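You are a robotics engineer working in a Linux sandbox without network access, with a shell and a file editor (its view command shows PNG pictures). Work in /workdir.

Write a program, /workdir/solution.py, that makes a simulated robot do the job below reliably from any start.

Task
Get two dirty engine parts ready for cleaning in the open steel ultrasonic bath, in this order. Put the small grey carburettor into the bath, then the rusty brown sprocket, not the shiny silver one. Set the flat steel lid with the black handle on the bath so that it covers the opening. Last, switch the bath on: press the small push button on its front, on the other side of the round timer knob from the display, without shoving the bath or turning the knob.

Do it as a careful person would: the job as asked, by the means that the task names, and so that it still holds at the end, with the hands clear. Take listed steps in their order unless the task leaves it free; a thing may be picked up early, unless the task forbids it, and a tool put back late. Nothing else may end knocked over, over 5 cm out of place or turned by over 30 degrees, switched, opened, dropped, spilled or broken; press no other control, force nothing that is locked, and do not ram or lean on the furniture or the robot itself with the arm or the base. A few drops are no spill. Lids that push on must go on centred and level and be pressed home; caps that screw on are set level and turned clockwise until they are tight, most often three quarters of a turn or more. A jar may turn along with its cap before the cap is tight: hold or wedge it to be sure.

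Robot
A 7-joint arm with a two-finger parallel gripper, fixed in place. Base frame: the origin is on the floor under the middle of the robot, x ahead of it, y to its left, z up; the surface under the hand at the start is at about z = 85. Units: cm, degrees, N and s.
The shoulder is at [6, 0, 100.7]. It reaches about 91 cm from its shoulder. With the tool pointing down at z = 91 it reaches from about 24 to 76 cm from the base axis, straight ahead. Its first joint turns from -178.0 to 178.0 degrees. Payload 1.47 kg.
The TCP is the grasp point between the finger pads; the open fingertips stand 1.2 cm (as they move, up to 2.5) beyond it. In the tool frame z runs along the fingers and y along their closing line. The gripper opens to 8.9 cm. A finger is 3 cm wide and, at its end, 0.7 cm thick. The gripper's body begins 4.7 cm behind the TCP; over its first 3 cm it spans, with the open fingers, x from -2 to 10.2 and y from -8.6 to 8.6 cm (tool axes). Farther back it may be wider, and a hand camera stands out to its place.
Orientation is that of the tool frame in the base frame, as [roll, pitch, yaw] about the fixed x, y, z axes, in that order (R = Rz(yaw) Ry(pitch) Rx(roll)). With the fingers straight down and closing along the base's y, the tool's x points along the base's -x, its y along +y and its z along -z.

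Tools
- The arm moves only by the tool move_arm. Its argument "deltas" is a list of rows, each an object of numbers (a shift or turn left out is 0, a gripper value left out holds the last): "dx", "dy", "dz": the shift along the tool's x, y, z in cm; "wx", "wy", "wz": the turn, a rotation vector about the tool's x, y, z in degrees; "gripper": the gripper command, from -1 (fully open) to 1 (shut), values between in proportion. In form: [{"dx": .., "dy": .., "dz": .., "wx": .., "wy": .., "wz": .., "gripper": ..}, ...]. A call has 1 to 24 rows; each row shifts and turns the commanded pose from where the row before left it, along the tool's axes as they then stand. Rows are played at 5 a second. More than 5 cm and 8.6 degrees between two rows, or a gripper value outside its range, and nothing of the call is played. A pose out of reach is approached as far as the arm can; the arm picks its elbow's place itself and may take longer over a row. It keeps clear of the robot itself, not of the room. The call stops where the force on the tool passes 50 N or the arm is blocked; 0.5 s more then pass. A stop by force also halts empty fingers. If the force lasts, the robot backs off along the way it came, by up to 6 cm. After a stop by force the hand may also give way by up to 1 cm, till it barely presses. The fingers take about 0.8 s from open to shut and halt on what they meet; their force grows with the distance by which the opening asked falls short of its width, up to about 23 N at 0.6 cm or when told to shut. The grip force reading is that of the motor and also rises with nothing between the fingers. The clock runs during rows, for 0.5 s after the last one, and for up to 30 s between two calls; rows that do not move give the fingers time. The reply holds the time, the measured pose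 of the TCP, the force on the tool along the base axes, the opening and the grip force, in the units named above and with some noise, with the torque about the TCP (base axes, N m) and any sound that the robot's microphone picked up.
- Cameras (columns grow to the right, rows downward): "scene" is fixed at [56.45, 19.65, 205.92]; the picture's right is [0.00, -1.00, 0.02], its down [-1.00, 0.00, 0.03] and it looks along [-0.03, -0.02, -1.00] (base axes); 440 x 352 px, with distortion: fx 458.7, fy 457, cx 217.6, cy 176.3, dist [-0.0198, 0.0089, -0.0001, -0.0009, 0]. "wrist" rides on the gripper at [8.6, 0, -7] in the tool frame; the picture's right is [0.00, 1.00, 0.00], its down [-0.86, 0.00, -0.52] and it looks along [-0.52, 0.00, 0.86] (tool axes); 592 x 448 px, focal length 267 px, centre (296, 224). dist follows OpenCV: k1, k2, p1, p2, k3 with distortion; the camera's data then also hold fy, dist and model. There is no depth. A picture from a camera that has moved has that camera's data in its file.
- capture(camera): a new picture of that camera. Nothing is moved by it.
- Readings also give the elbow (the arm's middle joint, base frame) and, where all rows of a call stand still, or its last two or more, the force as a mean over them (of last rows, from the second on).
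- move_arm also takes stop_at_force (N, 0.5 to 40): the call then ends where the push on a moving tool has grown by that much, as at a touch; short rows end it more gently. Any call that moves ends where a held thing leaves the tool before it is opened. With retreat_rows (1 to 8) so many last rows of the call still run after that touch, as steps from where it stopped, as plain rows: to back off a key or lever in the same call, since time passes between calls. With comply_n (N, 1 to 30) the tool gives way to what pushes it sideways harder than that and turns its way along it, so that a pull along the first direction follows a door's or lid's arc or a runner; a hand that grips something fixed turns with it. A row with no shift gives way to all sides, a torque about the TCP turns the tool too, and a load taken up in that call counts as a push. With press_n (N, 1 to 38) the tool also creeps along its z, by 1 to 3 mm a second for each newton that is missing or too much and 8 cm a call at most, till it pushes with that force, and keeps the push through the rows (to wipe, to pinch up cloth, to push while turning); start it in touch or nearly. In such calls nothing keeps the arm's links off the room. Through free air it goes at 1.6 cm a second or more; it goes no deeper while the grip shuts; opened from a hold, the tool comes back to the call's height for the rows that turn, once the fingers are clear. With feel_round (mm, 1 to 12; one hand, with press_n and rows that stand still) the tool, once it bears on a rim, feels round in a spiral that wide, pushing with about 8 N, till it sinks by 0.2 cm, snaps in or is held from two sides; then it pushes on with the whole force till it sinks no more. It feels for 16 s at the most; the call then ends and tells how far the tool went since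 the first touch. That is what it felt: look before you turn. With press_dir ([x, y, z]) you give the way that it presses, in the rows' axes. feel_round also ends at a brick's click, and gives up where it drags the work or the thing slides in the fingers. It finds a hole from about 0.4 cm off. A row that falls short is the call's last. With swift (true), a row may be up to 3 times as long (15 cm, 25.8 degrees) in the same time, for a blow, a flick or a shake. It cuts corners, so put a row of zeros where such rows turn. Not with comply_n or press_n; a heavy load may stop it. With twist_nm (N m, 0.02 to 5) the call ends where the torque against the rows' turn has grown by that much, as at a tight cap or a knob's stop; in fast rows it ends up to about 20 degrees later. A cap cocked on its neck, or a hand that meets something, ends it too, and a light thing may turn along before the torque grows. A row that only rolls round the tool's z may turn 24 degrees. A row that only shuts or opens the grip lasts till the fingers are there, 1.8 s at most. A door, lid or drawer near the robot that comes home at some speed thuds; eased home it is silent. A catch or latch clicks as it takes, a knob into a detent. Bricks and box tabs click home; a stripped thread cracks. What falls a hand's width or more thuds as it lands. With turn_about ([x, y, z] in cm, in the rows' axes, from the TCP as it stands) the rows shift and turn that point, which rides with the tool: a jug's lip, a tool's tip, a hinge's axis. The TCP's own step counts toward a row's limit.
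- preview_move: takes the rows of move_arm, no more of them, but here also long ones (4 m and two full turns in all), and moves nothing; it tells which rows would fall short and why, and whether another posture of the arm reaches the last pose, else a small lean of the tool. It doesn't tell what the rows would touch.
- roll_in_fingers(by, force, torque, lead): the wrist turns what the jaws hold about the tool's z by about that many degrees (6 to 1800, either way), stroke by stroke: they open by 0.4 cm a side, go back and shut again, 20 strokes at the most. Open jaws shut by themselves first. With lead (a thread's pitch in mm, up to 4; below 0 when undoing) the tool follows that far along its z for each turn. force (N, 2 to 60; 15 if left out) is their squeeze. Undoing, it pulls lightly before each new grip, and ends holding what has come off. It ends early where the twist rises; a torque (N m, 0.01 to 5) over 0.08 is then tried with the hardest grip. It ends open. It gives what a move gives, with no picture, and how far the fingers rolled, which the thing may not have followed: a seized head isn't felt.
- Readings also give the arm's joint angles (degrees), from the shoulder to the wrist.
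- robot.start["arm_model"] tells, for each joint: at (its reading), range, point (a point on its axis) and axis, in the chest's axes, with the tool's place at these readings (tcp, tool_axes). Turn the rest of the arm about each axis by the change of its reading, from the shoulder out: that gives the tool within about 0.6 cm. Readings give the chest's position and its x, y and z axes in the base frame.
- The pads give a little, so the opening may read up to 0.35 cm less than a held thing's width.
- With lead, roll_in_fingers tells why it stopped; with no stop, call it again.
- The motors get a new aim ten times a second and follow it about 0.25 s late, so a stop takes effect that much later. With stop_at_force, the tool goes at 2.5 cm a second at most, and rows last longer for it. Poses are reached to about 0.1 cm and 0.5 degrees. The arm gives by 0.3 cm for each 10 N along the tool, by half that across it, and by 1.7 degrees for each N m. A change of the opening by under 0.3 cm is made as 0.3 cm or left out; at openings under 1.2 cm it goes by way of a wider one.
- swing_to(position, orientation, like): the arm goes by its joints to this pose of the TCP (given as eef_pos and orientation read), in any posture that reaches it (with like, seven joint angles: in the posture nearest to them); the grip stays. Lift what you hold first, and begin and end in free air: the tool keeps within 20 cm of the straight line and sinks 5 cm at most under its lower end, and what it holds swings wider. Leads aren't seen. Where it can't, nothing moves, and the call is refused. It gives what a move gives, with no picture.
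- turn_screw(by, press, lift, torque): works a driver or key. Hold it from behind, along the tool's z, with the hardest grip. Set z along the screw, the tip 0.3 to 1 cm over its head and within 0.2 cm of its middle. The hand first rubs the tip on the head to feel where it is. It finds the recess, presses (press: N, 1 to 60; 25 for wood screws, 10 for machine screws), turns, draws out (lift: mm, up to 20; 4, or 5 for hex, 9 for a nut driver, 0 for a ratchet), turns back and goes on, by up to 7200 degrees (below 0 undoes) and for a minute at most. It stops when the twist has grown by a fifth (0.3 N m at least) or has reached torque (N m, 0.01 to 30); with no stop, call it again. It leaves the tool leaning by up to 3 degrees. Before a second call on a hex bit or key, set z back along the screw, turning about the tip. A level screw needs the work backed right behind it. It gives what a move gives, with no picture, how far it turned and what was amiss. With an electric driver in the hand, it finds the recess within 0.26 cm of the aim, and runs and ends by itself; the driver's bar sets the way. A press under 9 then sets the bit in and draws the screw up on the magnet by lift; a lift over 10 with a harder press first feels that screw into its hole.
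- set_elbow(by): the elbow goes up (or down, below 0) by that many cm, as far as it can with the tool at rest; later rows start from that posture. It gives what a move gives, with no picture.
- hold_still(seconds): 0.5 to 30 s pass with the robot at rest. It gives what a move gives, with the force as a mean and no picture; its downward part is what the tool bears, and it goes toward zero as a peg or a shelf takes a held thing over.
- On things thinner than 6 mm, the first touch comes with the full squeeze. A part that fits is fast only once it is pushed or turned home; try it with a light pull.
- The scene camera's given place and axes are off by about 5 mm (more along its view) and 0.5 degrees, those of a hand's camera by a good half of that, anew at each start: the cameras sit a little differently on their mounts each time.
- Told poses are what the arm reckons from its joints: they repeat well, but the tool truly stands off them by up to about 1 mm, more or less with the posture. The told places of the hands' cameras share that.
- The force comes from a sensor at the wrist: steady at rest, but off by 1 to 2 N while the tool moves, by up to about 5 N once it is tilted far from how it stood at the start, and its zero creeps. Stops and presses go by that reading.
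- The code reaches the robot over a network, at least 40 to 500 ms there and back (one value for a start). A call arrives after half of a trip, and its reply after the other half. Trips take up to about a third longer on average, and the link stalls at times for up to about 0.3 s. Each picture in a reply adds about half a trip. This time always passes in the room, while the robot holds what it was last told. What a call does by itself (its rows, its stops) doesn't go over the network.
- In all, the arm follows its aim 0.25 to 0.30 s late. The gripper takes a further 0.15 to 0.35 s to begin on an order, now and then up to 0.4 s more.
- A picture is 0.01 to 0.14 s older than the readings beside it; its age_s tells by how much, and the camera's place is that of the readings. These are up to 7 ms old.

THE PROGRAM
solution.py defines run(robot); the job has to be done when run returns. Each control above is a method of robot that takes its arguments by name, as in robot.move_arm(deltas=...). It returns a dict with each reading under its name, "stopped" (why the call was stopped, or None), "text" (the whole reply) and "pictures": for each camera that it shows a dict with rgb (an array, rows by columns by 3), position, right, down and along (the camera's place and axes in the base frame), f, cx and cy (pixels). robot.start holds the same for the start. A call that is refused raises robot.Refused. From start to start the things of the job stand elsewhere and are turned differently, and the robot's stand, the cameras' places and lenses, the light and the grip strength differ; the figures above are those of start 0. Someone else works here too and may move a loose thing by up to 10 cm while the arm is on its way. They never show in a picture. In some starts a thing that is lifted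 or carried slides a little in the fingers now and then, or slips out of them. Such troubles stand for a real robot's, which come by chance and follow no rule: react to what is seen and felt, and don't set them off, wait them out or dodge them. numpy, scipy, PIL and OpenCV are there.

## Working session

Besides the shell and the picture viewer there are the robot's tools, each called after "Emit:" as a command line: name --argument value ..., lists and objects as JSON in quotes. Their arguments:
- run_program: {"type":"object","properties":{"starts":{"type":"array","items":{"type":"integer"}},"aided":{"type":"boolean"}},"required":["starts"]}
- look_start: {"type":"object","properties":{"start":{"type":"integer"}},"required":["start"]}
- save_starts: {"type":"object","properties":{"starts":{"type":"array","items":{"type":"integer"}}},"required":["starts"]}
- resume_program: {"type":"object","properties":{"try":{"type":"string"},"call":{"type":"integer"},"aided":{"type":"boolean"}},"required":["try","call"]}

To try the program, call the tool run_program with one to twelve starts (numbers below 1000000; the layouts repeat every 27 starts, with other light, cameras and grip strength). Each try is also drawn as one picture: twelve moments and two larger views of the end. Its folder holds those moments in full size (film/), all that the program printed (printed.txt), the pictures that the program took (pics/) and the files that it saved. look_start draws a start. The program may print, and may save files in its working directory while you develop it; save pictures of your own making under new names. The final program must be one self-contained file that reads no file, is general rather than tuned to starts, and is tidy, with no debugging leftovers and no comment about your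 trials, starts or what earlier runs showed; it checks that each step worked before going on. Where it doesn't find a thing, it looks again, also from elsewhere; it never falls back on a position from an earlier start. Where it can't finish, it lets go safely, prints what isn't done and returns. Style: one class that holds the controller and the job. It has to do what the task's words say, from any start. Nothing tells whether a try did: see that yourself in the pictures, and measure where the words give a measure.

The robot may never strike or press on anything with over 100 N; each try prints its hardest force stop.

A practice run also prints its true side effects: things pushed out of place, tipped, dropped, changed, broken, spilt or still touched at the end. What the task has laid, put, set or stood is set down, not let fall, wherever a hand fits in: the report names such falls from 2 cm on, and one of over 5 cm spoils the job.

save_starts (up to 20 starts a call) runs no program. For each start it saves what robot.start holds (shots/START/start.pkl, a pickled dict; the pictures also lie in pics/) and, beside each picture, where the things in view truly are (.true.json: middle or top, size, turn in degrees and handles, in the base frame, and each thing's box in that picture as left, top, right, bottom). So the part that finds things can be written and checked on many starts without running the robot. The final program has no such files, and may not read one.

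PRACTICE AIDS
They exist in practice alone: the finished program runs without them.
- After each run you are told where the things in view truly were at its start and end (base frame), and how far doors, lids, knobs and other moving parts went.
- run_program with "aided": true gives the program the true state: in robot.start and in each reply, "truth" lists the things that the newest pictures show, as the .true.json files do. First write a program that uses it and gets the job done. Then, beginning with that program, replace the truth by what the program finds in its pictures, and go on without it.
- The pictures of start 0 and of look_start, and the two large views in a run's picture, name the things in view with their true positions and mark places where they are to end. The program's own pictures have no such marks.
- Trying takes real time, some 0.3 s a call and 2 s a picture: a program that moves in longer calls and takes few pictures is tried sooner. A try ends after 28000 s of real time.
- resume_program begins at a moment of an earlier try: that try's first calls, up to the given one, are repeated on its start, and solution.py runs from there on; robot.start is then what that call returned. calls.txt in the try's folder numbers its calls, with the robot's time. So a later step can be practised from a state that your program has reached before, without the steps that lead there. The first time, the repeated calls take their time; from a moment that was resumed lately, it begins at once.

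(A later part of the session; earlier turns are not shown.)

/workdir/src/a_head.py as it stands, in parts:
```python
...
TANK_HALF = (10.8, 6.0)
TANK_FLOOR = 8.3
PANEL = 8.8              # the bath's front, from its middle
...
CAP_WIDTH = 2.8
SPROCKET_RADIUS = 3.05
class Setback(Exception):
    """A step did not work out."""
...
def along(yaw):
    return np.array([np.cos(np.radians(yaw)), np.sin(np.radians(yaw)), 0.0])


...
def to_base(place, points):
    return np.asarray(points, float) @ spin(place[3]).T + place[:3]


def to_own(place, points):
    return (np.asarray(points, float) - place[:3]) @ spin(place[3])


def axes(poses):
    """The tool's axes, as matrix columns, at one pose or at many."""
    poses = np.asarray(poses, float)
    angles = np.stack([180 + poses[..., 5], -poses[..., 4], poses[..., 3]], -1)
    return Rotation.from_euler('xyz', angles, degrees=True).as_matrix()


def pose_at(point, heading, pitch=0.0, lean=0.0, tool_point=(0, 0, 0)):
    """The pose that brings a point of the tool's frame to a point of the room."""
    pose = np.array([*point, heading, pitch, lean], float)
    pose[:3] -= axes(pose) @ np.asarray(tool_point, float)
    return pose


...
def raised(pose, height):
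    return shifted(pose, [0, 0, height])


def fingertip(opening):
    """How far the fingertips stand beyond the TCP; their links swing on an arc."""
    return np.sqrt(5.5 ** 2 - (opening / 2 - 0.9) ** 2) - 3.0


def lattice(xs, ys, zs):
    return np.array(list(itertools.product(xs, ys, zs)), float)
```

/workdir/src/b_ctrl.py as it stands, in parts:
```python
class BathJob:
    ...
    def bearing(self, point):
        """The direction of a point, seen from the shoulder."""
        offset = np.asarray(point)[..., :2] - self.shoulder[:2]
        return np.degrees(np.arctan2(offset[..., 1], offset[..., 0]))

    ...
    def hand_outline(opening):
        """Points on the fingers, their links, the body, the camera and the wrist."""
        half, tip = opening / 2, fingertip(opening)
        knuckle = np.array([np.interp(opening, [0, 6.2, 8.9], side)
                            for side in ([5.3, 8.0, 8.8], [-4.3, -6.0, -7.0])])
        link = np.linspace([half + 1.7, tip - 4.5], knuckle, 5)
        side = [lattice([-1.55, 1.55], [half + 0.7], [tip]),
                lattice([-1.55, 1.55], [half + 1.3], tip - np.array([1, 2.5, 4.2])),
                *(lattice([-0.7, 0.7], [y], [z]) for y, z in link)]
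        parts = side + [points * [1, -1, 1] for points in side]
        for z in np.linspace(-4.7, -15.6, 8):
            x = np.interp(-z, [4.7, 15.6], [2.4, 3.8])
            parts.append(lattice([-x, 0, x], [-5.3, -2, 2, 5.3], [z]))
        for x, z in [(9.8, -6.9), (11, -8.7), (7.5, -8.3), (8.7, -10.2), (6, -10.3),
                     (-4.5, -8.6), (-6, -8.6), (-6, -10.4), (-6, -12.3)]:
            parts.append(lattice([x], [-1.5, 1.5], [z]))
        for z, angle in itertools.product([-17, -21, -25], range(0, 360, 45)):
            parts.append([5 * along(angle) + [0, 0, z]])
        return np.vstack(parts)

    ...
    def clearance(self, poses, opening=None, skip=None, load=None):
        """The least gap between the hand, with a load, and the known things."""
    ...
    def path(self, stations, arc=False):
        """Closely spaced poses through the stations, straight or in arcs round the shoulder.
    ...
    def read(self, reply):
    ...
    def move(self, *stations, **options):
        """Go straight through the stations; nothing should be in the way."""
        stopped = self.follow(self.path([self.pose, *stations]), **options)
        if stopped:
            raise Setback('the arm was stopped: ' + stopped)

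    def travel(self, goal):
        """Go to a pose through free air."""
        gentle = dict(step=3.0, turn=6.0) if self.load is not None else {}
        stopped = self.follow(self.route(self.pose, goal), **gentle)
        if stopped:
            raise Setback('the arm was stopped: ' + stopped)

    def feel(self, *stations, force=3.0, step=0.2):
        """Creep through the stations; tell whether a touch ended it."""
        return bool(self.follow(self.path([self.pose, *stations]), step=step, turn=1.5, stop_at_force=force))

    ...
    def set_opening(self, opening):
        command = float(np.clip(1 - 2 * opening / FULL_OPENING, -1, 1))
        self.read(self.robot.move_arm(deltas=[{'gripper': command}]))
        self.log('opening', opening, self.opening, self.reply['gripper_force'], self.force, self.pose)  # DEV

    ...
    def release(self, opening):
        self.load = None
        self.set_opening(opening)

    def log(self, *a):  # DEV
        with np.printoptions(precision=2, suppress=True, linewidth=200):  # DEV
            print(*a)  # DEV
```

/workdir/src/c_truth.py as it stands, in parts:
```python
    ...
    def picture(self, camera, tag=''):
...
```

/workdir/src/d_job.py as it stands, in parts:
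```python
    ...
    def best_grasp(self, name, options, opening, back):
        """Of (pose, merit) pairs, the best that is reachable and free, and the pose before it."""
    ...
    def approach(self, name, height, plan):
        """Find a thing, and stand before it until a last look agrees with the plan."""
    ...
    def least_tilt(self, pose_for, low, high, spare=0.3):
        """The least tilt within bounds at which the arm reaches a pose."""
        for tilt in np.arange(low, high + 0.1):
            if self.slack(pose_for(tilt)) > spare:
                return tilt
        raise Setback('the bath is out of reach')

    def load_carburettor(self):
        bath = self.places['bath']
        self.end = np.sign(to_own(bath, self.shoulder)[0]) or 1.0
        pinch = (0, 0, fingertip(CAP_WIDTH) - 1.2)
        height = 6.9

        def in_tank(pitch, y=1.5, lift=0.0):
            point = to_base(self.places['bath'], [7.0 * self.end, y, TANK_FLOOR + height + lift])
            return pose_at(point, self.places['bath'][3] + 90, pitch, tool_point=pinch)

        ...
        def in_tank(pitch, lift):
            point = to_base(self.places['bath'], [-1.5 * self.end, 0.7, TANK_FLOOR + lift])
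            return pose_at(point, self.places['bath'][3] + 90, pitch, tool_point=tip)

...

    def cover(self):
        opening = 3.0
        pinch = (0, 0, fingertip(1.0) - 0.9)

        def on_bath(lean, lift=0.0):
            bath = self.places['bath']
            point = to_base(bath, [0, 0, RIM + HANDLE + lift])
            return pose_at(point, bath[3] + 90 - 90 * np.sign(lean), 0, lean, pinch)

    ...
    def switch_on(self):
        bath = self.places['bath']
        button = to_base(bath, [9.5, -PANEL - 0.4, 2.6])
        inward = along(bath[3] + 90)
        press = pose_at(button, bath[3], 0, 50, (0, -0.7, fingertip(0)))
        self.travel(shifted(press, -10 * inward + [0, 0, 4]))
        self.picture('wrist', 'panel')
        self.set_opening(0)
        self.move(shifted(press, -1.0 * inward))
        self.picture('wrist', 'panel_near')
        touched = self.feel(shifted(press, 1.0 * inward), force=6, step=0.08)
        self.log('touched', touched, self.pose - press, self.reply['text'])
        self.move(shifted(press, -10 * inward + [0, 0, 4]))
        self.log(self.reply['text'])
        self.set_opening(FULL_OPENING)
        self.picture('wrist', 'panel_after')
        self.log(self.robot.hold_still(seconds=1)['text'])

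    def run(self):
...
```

Emit:
run_program --starts '[0]' --aided true

```text
start 0: the program ran to its end; ended at 80 s after 35 calls; force stops 0; side effects: none; picture: runs/009_start0/film.png
truly, at the start (base frame, cm): carburettor middle [51.6, 28.8, 89.3], turned -98.0 degrees; ultrasonic bath middle [73.3, 17.4, 94.0], turned -93.0 degrees; worn drive sprocket middle [38.9, -12.3, 85.3], turned 167.0 degrees; bath lid middle [49.6, 45.9, 86.6], turned -172.0 degrees; ultrasonic bath power button middle [63.8, 8.5, 87.6], slid to -0.0 (shut 0.0, open 0.2)
truly, at the end (base frame, cm): carburettor middle [51.6, 28.8, 89.3], turned -98.0 degrees; ultrasonic bath middle [73.3, 17.4, 94.0], turned -93.0 degrees; worn drive sprocket middle [38.9, -12.3, 85.3], turned 167.0 degrees; bath lid middle [49.6, 45.9, 86.6], turned -172.0 degrees; ultrasonic bath plug middle [93.8, 27.0, 99.0], turned -90.0 degrees; ultrasonic bath cord middle [86.4, 30.1, 89.7]; 10 mm socket middle [78.5, 36.5, 86.3], turned 80.0 degrees; 17 mm socket middle [72.2, 38.5, 86.3], turned -161.0 degrees; 14 mm socket middle [79.5, 41.5, 86.3], turned 148.0 degrees; 12 mm socket middle [71.2, 44.5, 86.3], turned 114.0 degrees; new drive sprocket middle [87.0, 39.0, 85.3], turned -90.0 degrees; hardened old O-ring middle [77.0, 47.0, 85.2], turned -90.0 degrees; hardened old O-ring middle [74.0, 50.0, 85.2], turned -90.0 degrees; sponge middle [73.9, -19.0, 86.6]
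truly, parts that move: ultrasonic bath power button slides from 0 (shut) to 2 (open) mm: -0 at the start, -0 to -0 on the way, -0 at the end; ultrasonic bath timer knob turns from 0 (shut) to 270 (open) degrees: 0 at the start, 0 to 0 on the way, 0 at the end
o clear posture reaches the last pose from here)', 'truth': [{'name': 'carburettor', 'centre': [51.6, 28.8, 89.3], 'size': [7.1, 6.0, 8.6], 'yaw': -98.0, 'tilt': 0, 'foot_top_z': [85.0, 93.6]}, {'name': 'ultrasonic bath', 'centre': [73.3, 17.4, 94.0], 'size': [27.0, 17.6, 18.0], 'yaw': -93.0, 'tilt': 0, 'foot_top_z': [85.0, 103.0]}, {'name': 'worn drive sprocket', 'centre': [38.9, -12.3, 85.3], 'size': [6.1, 6.1, 0.6], 'yaw': 167.0, 'tilt': 0, 'foot_top_z': [85.0, 85.6]}, {'name': 'bath lid', 'centre': [49.6, 45.9, 86.6], 'size': [26.2, 16.8, 3.1], 'yaw': -172.0, 'tilt': 0, 'foot_top_z': [85.0, 88.1], 'handles': [[49.6, 45.9, 87.6]]}, {'name': 'ultrasonic bath power button', 'centre': [63.8, 8.5, 87.6], 'handles': [[63.6, 8.5, 87.6]], 'moves': 'slides', 'axis': [1.0, -0.05, 0.0], 'now': -0.0, 'shut_open': [0.0, 0.2]}, {'name': 'ultrasonic bath timer knob', 'centre': [63.5, 14.6, 88.2], 'handles': [[63.3, 14.6, 88.2]], 'moves': 'turns', 'axis': [1.0, -0.05, 0.0], 'pivot': [64.3, 14.5, 88.2], 'now': 0.0, 'shut_open': [0.0, 270.0]}, {'name': 'ultrasonic bath plug', 'centre': [93.8, 27.0, 99.0], 'size': [3.6, 4.0, 4.3], 'yaw': -90.0, 'tilt': 90, 'foot_top_z': [97.0, 101.0]}, {'name': 'ultrasonic bath cord', 'centre': [86.4, 30.1, 89.7], 'corners': [[92.7, 27.0, 96.0], [81.0, 32.6, 86.3], [78.8, 30.8, 87.0], [92.6, 26.9, 95.3]], 'top_z': 96.0}, {'name': '10 mm socket', 'centre': [78.5, 36.5, 86.3], 'size': [1.6, 1.6, 2.6], 'yaw': 80.0, 'tilt': 0, 'foot_top_z': [85.0, 87.6]}, {'name': '17 mm socket', 'centre': [72.2, 38.5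, 86.3], 'size': [2.3, 2.3, 2.6], 'yaw': -161.0, 'tilt': 0, 'foot_top_z': [85.0, 87.6]}, {'name': '14 mm socket', 'centre': [79.5, 41.5, 86.3], 'size': [2.0, 2.0, 2.6], 'yaw': 148.0, 'tilt': 0, 'foot_top_z': [85.0, 87.6]}, {'name': '12 mm socket', 'centre': [71.2, 44.5, 86.3], 'size': [1.8, 1.8, 2.6], 'yaw': 114.0, 'tilt': 0, 'foot_top_z': [85.0, 87.6]}, {'name': 'new drive sprocket', 'centre': [87.0, 39.0, 85.3], 'size': [6.5, 6.5, 0.6], 'yaw': -90.0, 'tilt': 0, 'foot_top_z': [85.0, 85.6]}, {'name': 'hardened old O-ring', 'centre': [77.0, 47.0, 85.2], 'size': [3.3, 3.3, 0.3], 'yaw': -90.0, 'tilt': 0, 'foot_top_z': [85.0, 85.3]}, {'name': 'hardened old O-ring', 'centre': [74.0, 50.0, 85.2], 'size': [3.3, 3.3, 0.3], 'yaw': -90.0, 'tilt': 0, 'foot_top_z': [85.0, 85.3]}, {'name': 'sponge', 'centre': [73.9, -19.0, 86.6], 'corners': [[77.1, -23.3, 85.3], [76.7, -14.4, 85.3], [70.7, -14.7, 85.3], [71.1, -23.6, 87.9]], 'top_z': 88.2}], 'pictures': {}}
```

View /workdir/dev/m.png

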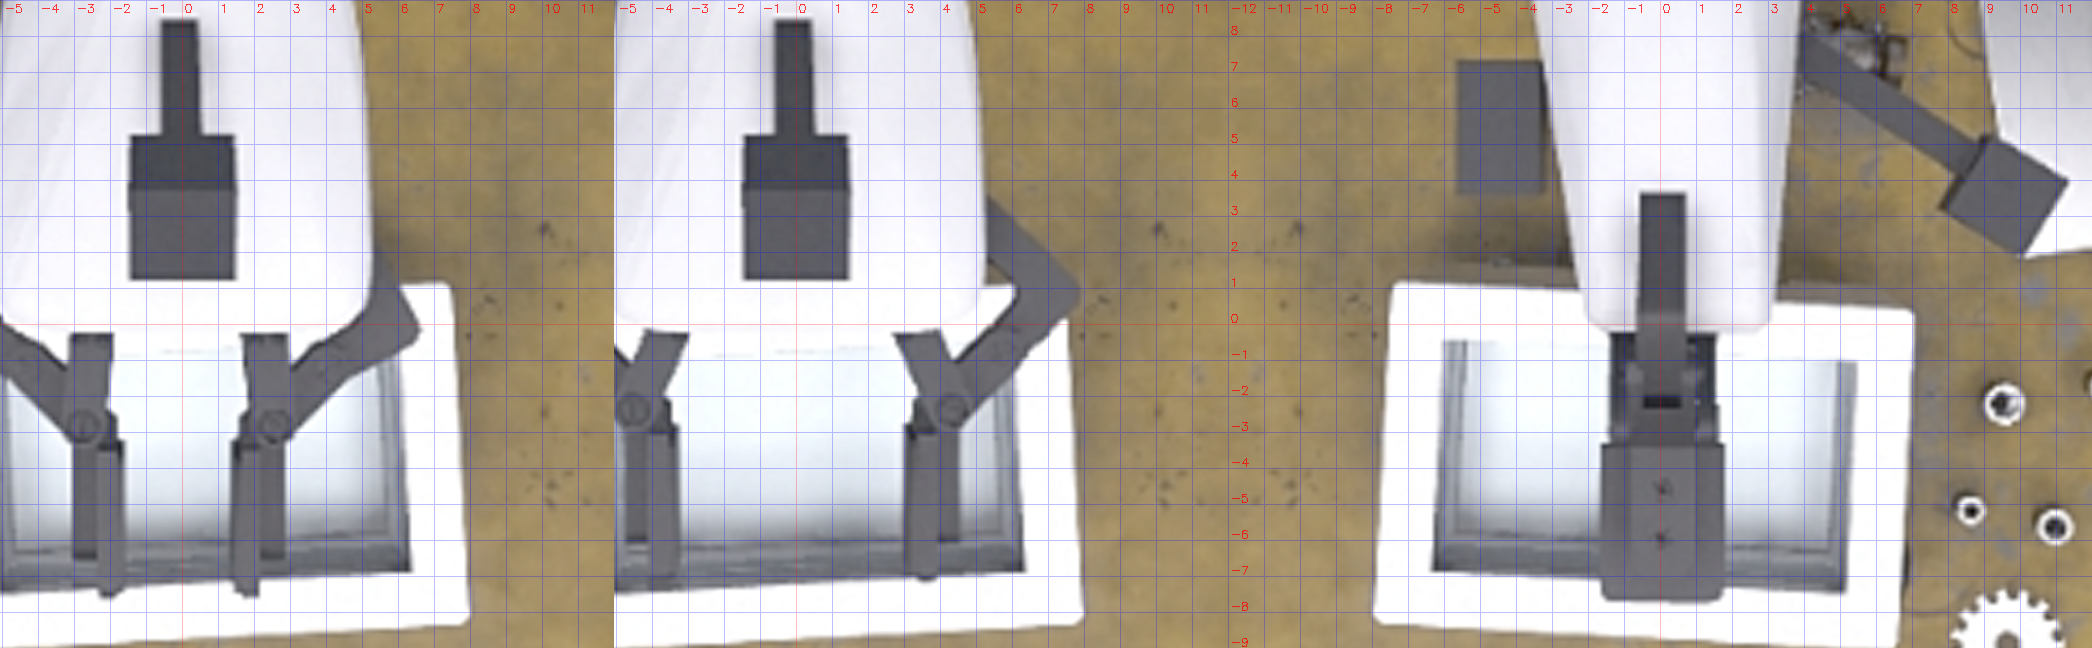

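```bash
cd /workdir; grep " rel " $(ls -d runs/* | tail -1)/printed.txt | cut -c1-200
```

```text
    rel down [3.2, -0.01, 94.98] [-179.9, -11.9, -3.1] [-0.2, -0.1, 0.4] False
    rel box front [1.2, -0.02, 95.04] [-179.9, -11.8, -3.1] [0.5, 0.2, 0.5] True
    rel down to floor/camera [3.24, 0.03, 93.64] [-179.9, -11.9, -3.1] [0.0, -0.1, 1.4] True
    rel down [3.21, -0.02, 94.98] [180.0, -12.2, -3.1] [0.0, -0.2, 0.5] False
    rel knuckle side [3.24, 3.19, 95.01] [-179.9, -12.2, -3.0] [-0.5, -0.5, 0.4] True
    rel knuckle side [3.14, -2.76, 94.96] [179.8, -11.9, -3.1] [0.2, 1.2, 0.4] True
    rel link [0.11, 6.99, 100.42] [-179.9, -12.0, -2.8] [0.0, 0.0, -0.3] True
    rel link [-0.06, 6.03, 99.72] [-179.9, -11.9, -2.8] [-0.3, 0.0, 0.2] True
    rel link [0.05, 4.91, 99.14] [-179.8, -12.1, -2.9] [-0.1, 0.2, 0.3] True
```

```bash
cd /workdir
python3 - <<'E'
import re
p='/workdir/src/a_head.py'; s=open(p).read()
s=s.replace("TANK_FLOOR = 8.3","TANK_FLOOR = 6.0")
open(p,'w').write(s)
p='/workdir/src/b_ctrl.py'; s=open(p).read()
a=s.index("        knuckle = np.array([np.interp"); b=s.index("        for z, angle in itertools.product([-17")
s=s[:a]+'''        knuckle = [np.interp(opening, [0, 2.9, 6.2, 8.9], values)
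                   for values in ([5.2, 6.5, 7.85, 8.7], [-3.7, -4.5, -5.7, -6.8])]
        side = [lattice([-1.55, 1.55], [half + 0.7], [tip]),
                lattice([-1.55, 1.55], [half + 1.3], tip - np.array([1, 2.5, 4.2])),
                *(lattice([-0.7, 0.7], [y], [z]) for y, z in np.linspace([half + 1.7, tip - 4.6], knuckle, 8))]
        parts = side + [points * [1, -1, 1] for points in side]
        for x, z in np.linspace([2.3, -4.8], [3.8, -15.6], 8):
            parts.append(lattice([-x, 0, x], [-5.1, -2, 2, 5.1], [z]))
        housings = [np.linspace([7.4, -7.9], [9.7, -6.6], 5), [[10.8, -8.6], [8.6, -9.9], [6, -10.6]],
                    np.linspace([-5.42, -8.15], [-5.42, -12], 10), [[-4.2, -8.15]]]
        parts += [lattice([x], [-1.5, 1.5], [z]) for x, z in np.vstack(housings)]
'''+s[b:]
open(p,'w').write(s)
p='/workdir/src/d_job.py'; s=open(p).read()
a=s.index("    def load_carburettor"); b=s.index("    def cover")
s=s[:a]+'''    def in_tank(self, point, tool_point, pitch, lean=0.0, spare=0.3):
        """The pose that brings a point of the tool to (x, y, height over the tank's floor).

        The x and the lean count toward the carburettor's end. The pitch grows until the arm reaches.
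        """
        bath = self.places['bath']
        aim = to_base(bath, [self.end * point[0], point[1], TANK_FLOOR + point[2]])

        def pose(tilt):
            return pose_at(aim, bath[3] + 90, tilt, -self.end * lean, tool_point)

        return pose(self.least_tilt(pose, pitch, 48, spare))

    def load_carburettor(self):
        bath = self.places['bath']
        self.end = 1.0 if to_own(bath, self.shoulder)[0] < 0 else -1.0
        pinch = (0, 0, fingertip(CAP_WIDTH) - 1.1)
        height = 6.9
        least = self.in_tank([6.0, -1.2, height], pinch, 12, 6)[4]

        def plan(place):
            options = [(pose_at(to_base(place, [0, 0, height]), place[3] + side, pitch, tool_point=pinch),
                        -0.2 * abs(pitch - least) - 0.5 * max(0, least - pitch))
                       for side in (0, 180) for pitch in least + np.array([0, 4, 8, 12, 16, -4, -8])]
            return self.best_grasp('carburettor', options, 5.5, 9)

        grasp, before = self.approach('carburettor', 4, plan)
        self.set_opening(5.5)
        self.move(before * 0.4 + grasp * 0.6)
        if self.feel(grasp, force=4, step=0.4):
            raise Setback('the fingers met something above the carburettor')
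        self.grasp('carburettor', 2.0, 3.6, lattice([-3.55, 0, 3.55], [-3, 3], [2, 5.8]))
        self.move(raised(self.pose, 4), step=1.5)
        self.picture('wrist', 'carb_held')
        pitch = max(grasp[4] - 4, least)
        y = max(-1.2, 6.0 * np.sin(np.radians(pitch)) - 3.2)
        way = [self.in_tank([x, y, height + lift], pinch, pitch, lean)
               for x, lift, lean in [(4, 14.5, 0), (4.5, 9, 0), (5.5, 3.5, 3), (6.0, 1.3, 6), (6.0, -0.8, 6)]]
        self.log('way', np.array(way), self.clearance(self.path(way[:-1]), load=self.load))
        self.travel(way[0])
        self.picture('wrist', 'carb_over')
        if self.feel(*way[1:3], force=4, step=0.5):
            raise Setback('the carburettor met the tank')
        touched = self.feel(*way[3:], force=2.5, step=0.15)
        self.log('touched', touched, self.pose - raised(way[-1], 0.8))
        self.picture('wrist', 'carb_down')
        self.release(4.0)
        self.move(raised(self.pose, 3), way[1], step=1.0)
        self.picture('wrist', 'carb_after')
        self.places['carburettor'] = np.r_[to_base(bath, [6.7 * self.end, y, TANK_FLOOR]), bath[3] + 90]

    def load_sprocket(self):
        opening = 7.8
        middle = np.array([-0.8, 0, fingertip(2 * SPROCKET_RADIUS) - 0.3])

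        def plan(place):
            options = [(pose_at(to_base(place, [0, 0, 0.3]), self.bearing(place) + side, tool_point=middle),
                        -abs(side) / 60) for side in range(-150, 151, 15)]
            return self.best_grasp('sprocket', options, opening, 9)

        grasp, before = self.approach('sprocket', 0.5, plan)
        self.set_opening(opening)
        self.move(raised(grasp, 1.0))
        if not self.feel(raised(grasp, -1.5), force=2.5, step=0.12):
            raise Setback('the fingers did not find the bench')
        self.log('touched', self.pose - grasp)
        self.move(raised(self.pose, fingertip(2 * SPROCKET_RADIUS) - fingertip(opening) + 0.05))
        ring = np.array([SPROCKET_RADIUS * along(angle) for angle in range(0, 360, 30)])
        self.grasp('sprocket', 5.2, 6.6, ring)
        self.move(raised(self.pose, 4), step=1.5)
        self.picture('wrist', 'spr_held')
        edge = middle + [SPROCKET_RADIUS, 0, 0.3]

        options = []
        for y, (x, lean), pitch in itertools.product([5.85, 2.6], [(-2.2, 0), (-1.5, 7)], [14, 16, 17, 18]):
            for lift in np.arange(1.6, 6.5, 0.15):
                pose = self.in_tank([x, y, lift], edge, pitch, lean, 0.1)
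                if self.clearance(pose) > 0.03 and self.clearance(pose, load=self.load) > 0:
                    options.append(((pose[:3] + axes(pose) @ middle)[2] + 0.04 * lean, x, y, lift, pose[4], lean))
                    break
        self.log('options', np.array(sorted(options))[:3])
        _, x, y, lift, pitch, lean = min(options)
        way = [self.in_tank([x, min(y, back), height], edge, pitch, lean)
               for back, height in [(3, 17.5), (3.5, 12), (5.0, 8)]]
        self.travel(way[0])
        self.picture('wrist', 'spr_over')
        if self.feel(*way[1:], force=4, step=0.5):
            raise Setback('the sprocket met the tank')
        if y > 5:
            if self.feel(self.in_tank([x, 6.5, 8], edge, pitch, lean), force=2, step=0.1):
                y = to_own(self.places['bath'], self.pose[:3] + axes(self.pose) @ edge)[1] - 0.15
            self.log('touched wall', y + 0.15)
        down = [self.in_tank([x, y, height], edge, pitch, lean, 0.1) for height in (8, 6, lift + 1, lift, lift - 1.2)]
        self.move(down[0], step=0.3)
        touched = self.feel(*down[1:], force=3, step=0.15)
        self.log('touched', touched, self.pose - down[-2], 'middle', self.pose[:3] + axes(self.pose) @ middle)
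        self.picture('wrist', 'spr_down')
        self.release(6.9)
        self.move(*down[1::-1], *way[::-1], step=1.2)
        self.picture('wrist', 'spr_after')

'''+s[b:]
s=s.replace("np.arange(low, high + 0.1)","np.arange(low, high + 0.1, 0.5)")
s=s.replace("self.log('touched', touched, self.pose - press, self.reply['text'])","self.log('touched', touched, self.pose - press, self.reply.get('heard'), list(self.reply))")
s=s.replace("        self.log(self.reply['text'])\n","").replace("        self.log(self.robot.hold_still(seconds=1)['text'])\n","        print('\\n' * 3000)\n")
open(p,'w').write(s)
E
cat src/a_head.py src/b_ctrl.py src/c_truth.py src/d_job.py > solution.py
```

```text
(no output)
```

Emit:
run_program --starts '[11,14,20,21]' --aided true

```text
start 11: the program crashed; ended at 64 s after 34 calls; force stops 0; side effects: none; picture: runs/010_start11/film.png
truly, at the start (base frame, cm): carburettor middle [62.8, 4.6, 89.3], turned 108.0 degrees; ultrasonic bath middle [82.2, 11.0, 94.0], turned -90.0 degrees; worn drive sprocket middle [47.7, 19.6, 85.3], turned 93.0 degrees; bath lid middle [60.9, 48.5, 86.6], turned 102.0 degrees
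truly, at the end (base frame, cm): ultrasonic bath middle [82.2, 11.0, 94.0], turned -90.0 degrees; worn drive sprocket middle [49.0, 11.5, 85.3], turned 100.0 degrees; bath lid middle [60.9, 48.5, 86.6], turned 102.0 degrees; ultrasonic bath timer knob middle [72.6, 7.6, 88.2], turned to 0.0 degrees (shut 0.0, open 270.0); 17 mm socket middle [77.2, 43.5, 86.3], turned -161.0 degrees; 12 mm socket middle [76.2, 49.5, 86.3], turned 114.0 degrees; 10 mm socket middle [83.5, 41.5, 86.3], turned 80.0 degrees; microfibre cloth middle [62.8, -19.0, 85.3], its own corners [[51.4, -7.2, 85.3], [50.9, -29.6, 85.3], [73.5, -30.3, 85.5], [74.0, -7.9, 85.4]], 100% lying open; 14 mm socket middle [84.5, 46.5, 86.3], turned 148.0 degrees
truly, parts that move: ultrasonic bath timer knob turns from 0 (shut) to 270 (open) degrees: 0 at the start, 0 to 0 on the way, 0 at the end; ultrasonic bath power button slides from 0 (shut) to 2 (open) mm: -0 at the start, -0 to -0 on the way, -0 at the end
('worn drive sprocket', [47.7, 19.6, 85.3], 93.0, 0), ('bath lid', [60.9, 48.5, 86.6], 102.0, 0)]
opening 8.9 8.88 0.0 [ 1.4  0.4 -1. ] [ 72.59  10.05 116.5    8.5   30.3    0.  ]
follow [ 43.99  17.86 102.02  25.18  20.     0.  ] -> [ 43.92  17.76 101.99  25.1   20.    -0.1 ] [ 0.7  0.  -0.4] 8.88 [ 15.2 -26.4   8.9 139.8   5.9  46.4  -4.5] None 50.9
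pic 9 sprocket_look [('carburettor', [80.9, 17.6, 95.3], -178.0, 0), ('ultrasonic bath', [82.2, 11.0, 94.0], -90.0, 0), ('worn drive sprocket', [47.7, 19.6, 85.3], 93.0, 0), ('bath lid', [60.9, 48.5, 86.6], 102.0, 0)]
follow [48.42 19.94 96.06 25.18  0.    0.  ] -> [48.48 19.99 96.12 25.2  -0.    0.  ] [ 0.3 -0.1  0.3] 8.88 [ 13.9   0.4  11.4 117.5  -0.1  62.1   0.1] None 53.1
pic 10 sprocket_near [('carburettor', [80.9, 17.6, 95.3], -178.0, 0), ('ultrasonic bath', [82.2, 11.0, 94.0], -90.0, 0), ('worn drive sprocket', [47.7, 19.6, 85.3], 93.0, 0), ('bath lid', [60.9, 48.5, 86.6], 102.0, 0)]
opening 7.8 7.79 0.0 [-0.1 -0.2  0.2] [48.47 19.94 96.07 25.1  -0.    0.  ]
follow [48.42 19.94 88.06 25.18  0.    0.  ] -> [48.46 19.97 88.16 25.1  -0.1   0.  ] [ 0.1 -0.1  0. ] 7.79 [ 14.    6.2  11.3 124.6  -1.6  49.4   1.2] None 56.5
follow [48.42 19.94 85.56 25.18  0.    0.  ] -> [48.44 19.93 86.64 25.1  -0.1   0.  ] [-0.4 -0.4  0.9] 7.79 [ 14.1   7.6  11.3 125.6  -2.   47.    1.5] stopped in row 15: the force on the tool changed by as much as was asked; the commanded pose now lies on the row's line, as far along as the tool got 60.0
touched [ 0.02 -0.01 -0.42 -0.08 -0.1   0.  ]
follow [48.44 19.93 87.14 25.1  -0.1   0.  ] -> [48.42 19.92 87.22 25.1  -0.    0.  ] [ 0.1 -0.1 -0.1] 7.79 [ 14.    7.   11.3 125.4  -1.8  47.8   1.3] None 61.9
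opening 0 0.0 22.0 [ 0.3 -0.4  7. ] [48.48 19.99 87.43 25.4   0.1   0.  ]
Traceback (most recent call last):
  File "solution.py", line 571, in run
    BathJob(robot).run()
    ~~~~~~~~~~~~~~~~~~^^
  File "solution.py", line 564, in run
    self.load_sprocket()
    ~~~~~~~~~~~~~~~~~~^^
  File "solution.py", line 469, in load_sprocket
    self.grasp('sprocket', 5.2, 6.6, ring)
    ~~~~~~~~~~^^^^^^^^^^^^^^^^^^^^^^^^^^^^
  File "solution.py", line 300, in grasp
    raise Setback(f'the fingers did not get the {name}')
<run_path>.Setback: the fingers did not get the sprocket

start 14: the program crashed; ended at 11 s after 6 calls; force stops 0; side effects: none; picture: runs/010_start14/film.png
truly, at the start (base frame, cm): carburettor middle [51.1, 37.5, 89.3], turned -51.0 degrees; ultrasonic bath middle [63.2, 46.3, 94.0], turned -48.0 degrees; worn drive sprocket middle [40.2, 18.4, 85.3], turned 66.0 degrees; bath lid middle [28.6, 42.9, 86.6], turned -53.0 degrees
truly, at the end (base frame, cm): carburettor middle [51.1, 37.5, 89.3], turned -51.0 degrees; ultrasonic bath middle [63.2, 46.3, 94.0], turned -48.0 degrees; worn drive sprocket middle [40.2, 18.4, 85.3], turned 66.0 degrees; bath lid middle [28.6, 42.9, 86.6], turned -53.0 degrees; ultrasonic bath power button middle [62.9, 33.2, 87.6], slid to -0.0 (shut 0.0, open 0.2); ultrasonic bath timer knob middle [58.3, 37.3, 88.2], turned to 0.0 degrees (shut 0.0, open 270.0); 17 mm socket middle [41.5, 60.6, 86.3], turned -116.0 degrees; 10 mm socket middle [47.4, 63.7, 86.3], turned 125.0 degrees; ultrasonic bath cord middle [59.8, 65.4, 89.0]; ultrasonic bath plug middle [64.9, 67.8, 99.0], turned -45.0 degrees; 12 mm socket middle [36.5, 64.1, 86.3], turned 159.0 degrees; 14 mm socket middle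 [44.5, 67.9, 86.3], turned -167.0 degrees; hardened old O-ring middle [38.9, 70.0, 85.2], turned -45.0 degrees; new drive sprocket middle [51.6, 71.4, 85.3], turned -45.0 degrees; sponge middle [83.4, 21.2, 86.6]; hardened old O-ring middle [34.6, 70.0, 85.2], turned -45.0 degrees
truly, parts that move: ultrasonic bath timer knob turns from 0 (shut) to 270 (open) degrees: 0 at the start, 0 to 0 on the way, 0 at the end; ultrasonic bath power button slides from 0 (shut) to 2 (open) mm: -0 at the start, -0 to -0 on the way, -0 at the end
swing [ 37.88  16.71 126.7   27.67   0.     0.  ] [np.float64(27.672310733571567), 0, 0, 80, 0, 100, np.float64(7.054705878580159e-15)] [ 32.7 -10.   -4.   76.1  -0.8 113.7   0.7]
follow [ 57.69  41.65 117.51  38.87  20.     0.  ] -> [ 57.64  41.64 117.38  38.9   19.7   -0.1 ] [-0.4 -0.2  0.3] 8.88 [37.9 29.   1.8 49.7 -1.1 81.6  0.4] None 6.7
pic 1 bath [('carburettor', [51.1, 37.5, 89.3], -51.0, 0), ('ultrasonic bath', [63.2, 46.3, 94.0], -48.0, 0), ('worn drive sprocket', [40.2, 18.4, 85.3], 66.0, 0), ('bath lid', [28.6, 42.9, 86.6], -53.0, 0)]
opening 8.9 8.88 0.0 [-0.3 -0.5  0.1] [ 57.65  41.6  117.4   38.9   19.7   -0.1 ]
follow [ 47.95  34.88 105.52  39.75  20.     0.  ] -> [ 48.01  34.93 105.44  39.8   20.2    0.3 ] [-0.3 -0.3  0.6] 8.88 [ 36.8  -2.2   2.8 111.8   0.6  50.2  -0.5] None 10.7
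pic 2 carburettor_look [('carburettor', [51.1, 37.5, 89.3], -51.0, 0), ('ultrasonic bath', [63.2, 46.3, 94.0], -48.0, 0), ('worn drive sprocket', [40.2, 18.4, 85.3], 66.0, 0), ('bath lid', [28.6, 42.9, 86.6], -53.0, 0)]
Traceback (most recent call last):
  File "solution.py", line 571, in run
    BathJob(robot).run()
    ~~~~~~~~~~~~~~~~~~^^
  File "solution.py", line 562, in run
    self.load_carburettor()
    ~~~~~~~~~~~~~~~~~~~~~^^
  File "solution.py", line 427, in load_carburettor
    grasp, before = self.approach('carburettor', 4, plan)
                    ~~~~~~~~~~~~~^^^^^^^^^^^^^^^^^^^^^^^^
  File "solution.py", line 388, in approach
    self.travel(plan(place)[1])
                ~~~~^^^^^^^
  File "solution.py", line 425, in plan
    return self.best_grasp('carburettor', options, 5.5, 9)
           ~~~~~~~~~~~~~~~^^^^^^^^^^^^^^^^^^^^^^^^^^^^^^^^
  File "solution.py", line 379, in best_grasp
    raise Setback(f'no way to grasp the {name}')
<run_path>.Setback: no way to grasp the carburettor

start 20: the program crashed; ended at 11 s after 6 calls; force stops 0; side effects: none; picture: runs/010_start20/film.png
truly, at the start (base frame, cm): carburettor middle [35.6, 67.1, 89.3], turned -135.0 degrees; ultrasonic bath middle [53.9, 55.3, 94.0], turned -45.0 degrees; worn drive sprocket middle [36.5, 41.9, 85.3], turned 112.0 degrees; bath lid middle [14.0, 52.5, 86.6], turned 138.0 degrees; ultrasonic bath power button middle [54.2, 42.3, 87.6], slid to -0.0 (shut 0.0, open 0.2)
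truly, at the end (base frame, cm): carburettor middle [35.6, 67.1, 89.3], turned -135.0 degrees; ultrasonic bath middle [53.9, 55.3, 94.0], turned -45.0 degrees; worn drive sprocket middle [36.5, 41.9, 85.3], turned 112.0 degrees; bath lid middle [14.0, 52.5, 86.6], turned 138.0 degrees; 17 mm socket middle [27.3, 74.8, 86.3], turned -116.0 degrees; 10 mm socket middle [33.2, 77.8, 86.3], turned 125.0 degrees; ultrasonic bath plug middle [50.7, 81.9, 99.0], turned -45.0 degrees; ultrasonic bath cord middle [47.9, 76.0, 88.9]; 12 mm socket middle [22.4, 78.3, 86.3], turned 159.0 degrees; 14 mm socket middle [30.4, 82.0, 86.3], turned -167.0 degrees; hardened old O-ring middle [24.7, 84.2, 85.2], turned -45.0 degrees; new drive sprocket middle [37.4, 85.6, 85.3], turned -45.0 degrees; hardened old O-ring middle [20.5, 84.2, 85.2], turned -45.0 degrees; ultrasonic bath timer knob middle [49.4, 46.1, 88.2], turned to 0.0 degrees (shut 0.0, open 270.0); magneto flywheel middle [21.2, 99.0, 86.9], turned -45.0 degrees
truly, parts that move: ultrasonic bath power button slides from 0 (shut) to 2 (open) mm: -0 at the start, -0 to -0 on the way, -0 at the end; ultrasonic bath timer knob turns from 0 (shut) to 270 (open) degrees: 0 at the start, 0 to 0 on the way, 0 at the end
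swing [ 26.56  29.57 126.71  55.19   0.     0.  ] [np.float64(55.18699817298044), 0, 0, 80, 0, 100, np.float64(4.227546161723702e-15)] [ 48.6  -9.5   5.3  75.5   1.  114.1  -0.8]
follow [ 49.03  49.98 117.51  49.28  20.     0.  ] -> [ 48.93  50.01 117.58  49.5   20.2    0.  ] [-0.3  0.2  0.6] 8.88 [49.9 26.7 -1.  53.3  0.5 79.8 -0.3] None 6.3
pic 1 bath [('carburettor', [35.6, 67.1, 89.3], -135.0, 0), ('ultrasonic bath', [53.9, 55.3, 94.0], -45.0, 0), ('worn drive sprocket', [36.5, 41.9, 85.3], 112.0, 0), ('bath lid', [14.0, 52.5, 86.6], 138.0, 0)]
opening 8.9 8.88 0.0 [-0.2 -0.1  0.2] [ 48.92  50.   117.61  49.5   20.3    0.  ]
follow [ 32.3   64.68 105.52  36.2   20.     0.  ] -> [ 32.31  64.75 105.53  36.2   19.8    0.1 ] [-0.1 -0.3 -0.1] 8.88 [ 72.2  34.3  -1.4  60.7 -11.1  68.9  37.5] None 10.4
pic 2 carburettor_look [('carburettor', [35.6, 67.1, 89.3], -135.0, 0), ('ultrasonic bath', [53.9, 55.3, 94.0], -45.0, 0), ('worn drive sprocket', [36.5, 41.9, 85.3], 112.0, 0), ('bath lid', [14.0, 52.5, 86.6], 138.0, 0)]
Traceback (most recent call last):
  File "solution.py", line 571, in run
    BathJob(robot).run()
    ~~~~~~~~~~~~~~~~~~^^
  File "solution.py", line 562, in run
    self.load_carburettor()
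    ~~~~~~~~~~~~~~~~~~~~~^^
  File "solution.py", line 427, in load_carburettor
    grasp, before = self.approach('carburettor', 4, plan)
                    ~~~~~~~~~~~~~^^^^^^^^^^^^^^^^^^^^^^^^
  File "solution.py", line 388, in approach
    self.travel(plan(place)[1])
                ~~~~^^^^^^^
  File "solution.py", line 425, in plan
    return self.best_grasp('carburettor', options, 5.5, 9)
           ~~~~~~~~~~~~~~~^^^^^^^^^^^^^^^^^^^^^^^^^^^^^^^^
  File "solution.py", line 379, in best_grasp
    raise Setback(f'no way to grasp the {name}')
<run_path>.Setback: no way to grasp the carburettor

start 21: the program crashed; ended at 113 s after 60 calls; force stops 0; side effects: bath lid is still touched; picture: runs/010_start21/film.png
truly, at the start (base frame, cm): carburettor middle [32.9, 29.8, 89.3], turned -158.0 degrees; ultrasonic bath middle [77.2, 16.0, 94.0], turned -90.0 degrees; worn drive sprocket middle [43.9, 26.3, 85.3], turned 55.0 degrees; bath lid middle [63.5, 39.0, 86.6], turned 0.0 degrees
truly, at the end (base frame, cm): ultrasonic bath middle [77.2, 16.0, 94.0], turned -90.0 degrees; bath lid middle [63.5, 39.1, 90.6], turned 1.0 degrees; 17 mm socket middle [72.2, 48.9, 86.3], turned -165.0 degrees; 10 mm socket middle [78.5, 46.5, 86.3], turned 80.0 degrees; 12 mm socket middle [71.2, 54.5, 86.3], turned 114.0 degrees; 14 mm socket middle [79.5, 51.5, 86.3], turned 148.0 degrees; hardened old O-ring middle [77.0, 57.0, 85.2], turned -90.0 degrees; ultrasonic bath cord middle [87.6, 34.8, 88.9]; hardened old O-ring middle [74.0, 60.0, 85.2], turned -90.0 degrees; new drive sprocket middle [87.0, 49.0, 85.3], turned -90.0 degrees; ultrasonic bath plug middle [93.8, 37.0, 99.0], turned -90.0 degrees; magneto flywheel middle [85.0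, 70.0, 86.9], turned -90.0 degrees; cross screwdriver middle [57.5, 78.2, 86.5], turned -176.0 degrees
truly, parts that move: ultrasonic bath timer knob turns from 0 (shut) to 270 (open) degrees: 0 at the start, 0 to 0 on the way, 0 at the end; ultrasonic bath power button slides from 0 (shut) to 2 (open) mm: -0 at the start, -0 to -0 on the way, -0 at the end
.6], 0.0, 0)]
opening 8.9 8.88 0.1 [ 0.2 -0.2  0. ] [ 70.16  15.05 117.51  13.5   19.9    0.1 ]
follow [ 60.11  36.7  103.52  34.15  20.     0.  ] -> [ 60.15  36.74 103.59  33.8   20.2    0.3 ] [ 0.1 -0.3 -0.4] 8.88 [ 14.6  21.   23.9  87.  -10.8  53.7   6.6] None 100.2
pic 16 lid_look [('carburettor', [75.8, 22.6, 95.3], -179.0, 0), ('ultrasonic bath', [77.2, 16.0, 94.0], -90.0, 0), ('worn drive sprocket', [80.0, 13.9, 91.3], 17.0, 0), ('bath lid', [63.5, 39.0, 86.6], 0.0, 0)]
follow [63.5  38.47 98.14 -0.    0.   19.5 ] -> [63.53 38.42 98.13  0.2   0.1  19.4 ] [ 0.2 -0.1 -0.2] 8.88 [15.4 40.  21.7 64.6  2.9 67.2 30. ] None 103.6
pic 17 lid_near [('carburettor', [75.8, 22.6, 95.3], -179.0, 0), ('ultrasonic bath', [77.2, 16.0, 94.0], -90.0, 0), ('worn drive sprocket', [80.0, 13.9, 91.3], 17.0, 0), ('bath lid', [63.5, 39.0, 86.6], 0.0, 0)]
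opening 3.0 3.04 0.1 [ 0.2 -0.2  0. ] [63.52 38.43 98.17  0.2   0.2  19.4 ]
follow [63.5  38.47 91.84 -0.    0.   19.5 ] -> [63.49 38.41 91.82 -0.2   0.1  19.4 ] [ 0.2 -0.2 -0.1] 3.04 [13.3 41.8 23.6 72.7  1.3 57.9 29.6] None 107.4
follow [63.5  38.47 89.14 -0.    0.   19.5 ] -> [63.48 38.55 89.13  0.3  -0.   19.4 ] [ 0.  -0.1  0.2] 3.04 [13.4 43.5 23.4 74.4  1.2 54.8 28.6] None 109.8
opening 0 0.81 27.8 [ 0.  -0.4  0. ] [63.48 38.54 89.12  0.3  -0.   19.4 ]
follow [63.48 38.54 93.12  0.3   0.   19.4 ] -> [63.44 38.5  93.15  0.3  -0.   19.4 ] [ 0.1  0.1 -2.1] 0.81 [13.6 41.5 23.5 71.   1.5 60.  29.4] None 113.1
pic 18 lid_held [('carburettor', [75.8, 22.6, 95.3], -179.0, 0), ('ultrasonic bath', [77.2, 16.0, 94.0], -90.0, 0), ('worn drive sprocket', [80.0, 13.9, 91.3], 17.0, 0), ('bath lid', [63.5, 39.1, 90.6], 1.0, 0)]
Traceback (most recent call last):
  File "solution.py", line 571, in run
    BathJob(robot).run()
    ~~~~~~~~~~~~~~~~~~^^
  File "solution.py", line 566, in run
    self.cover()
    ~~~~~~~~~~^^
  File "solution.py", line 528, in cover
    self.travel(on_bath(lean, 2.0))
    ~~~~~~~~~~~^^^^^^^^^^^^^^^^^^^^
  File "solution.py", line 275, in travel
    stopped = self.follow(self.route(self.pose, goal), **gentle)
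                          ~~~~~~~~~~^^^^^^^^^^^^^^^^^
  File "solution.py", line 224, in route
    raise Setback('no free way for the arm')
<run_path>.Setback: no free way for the arm
```

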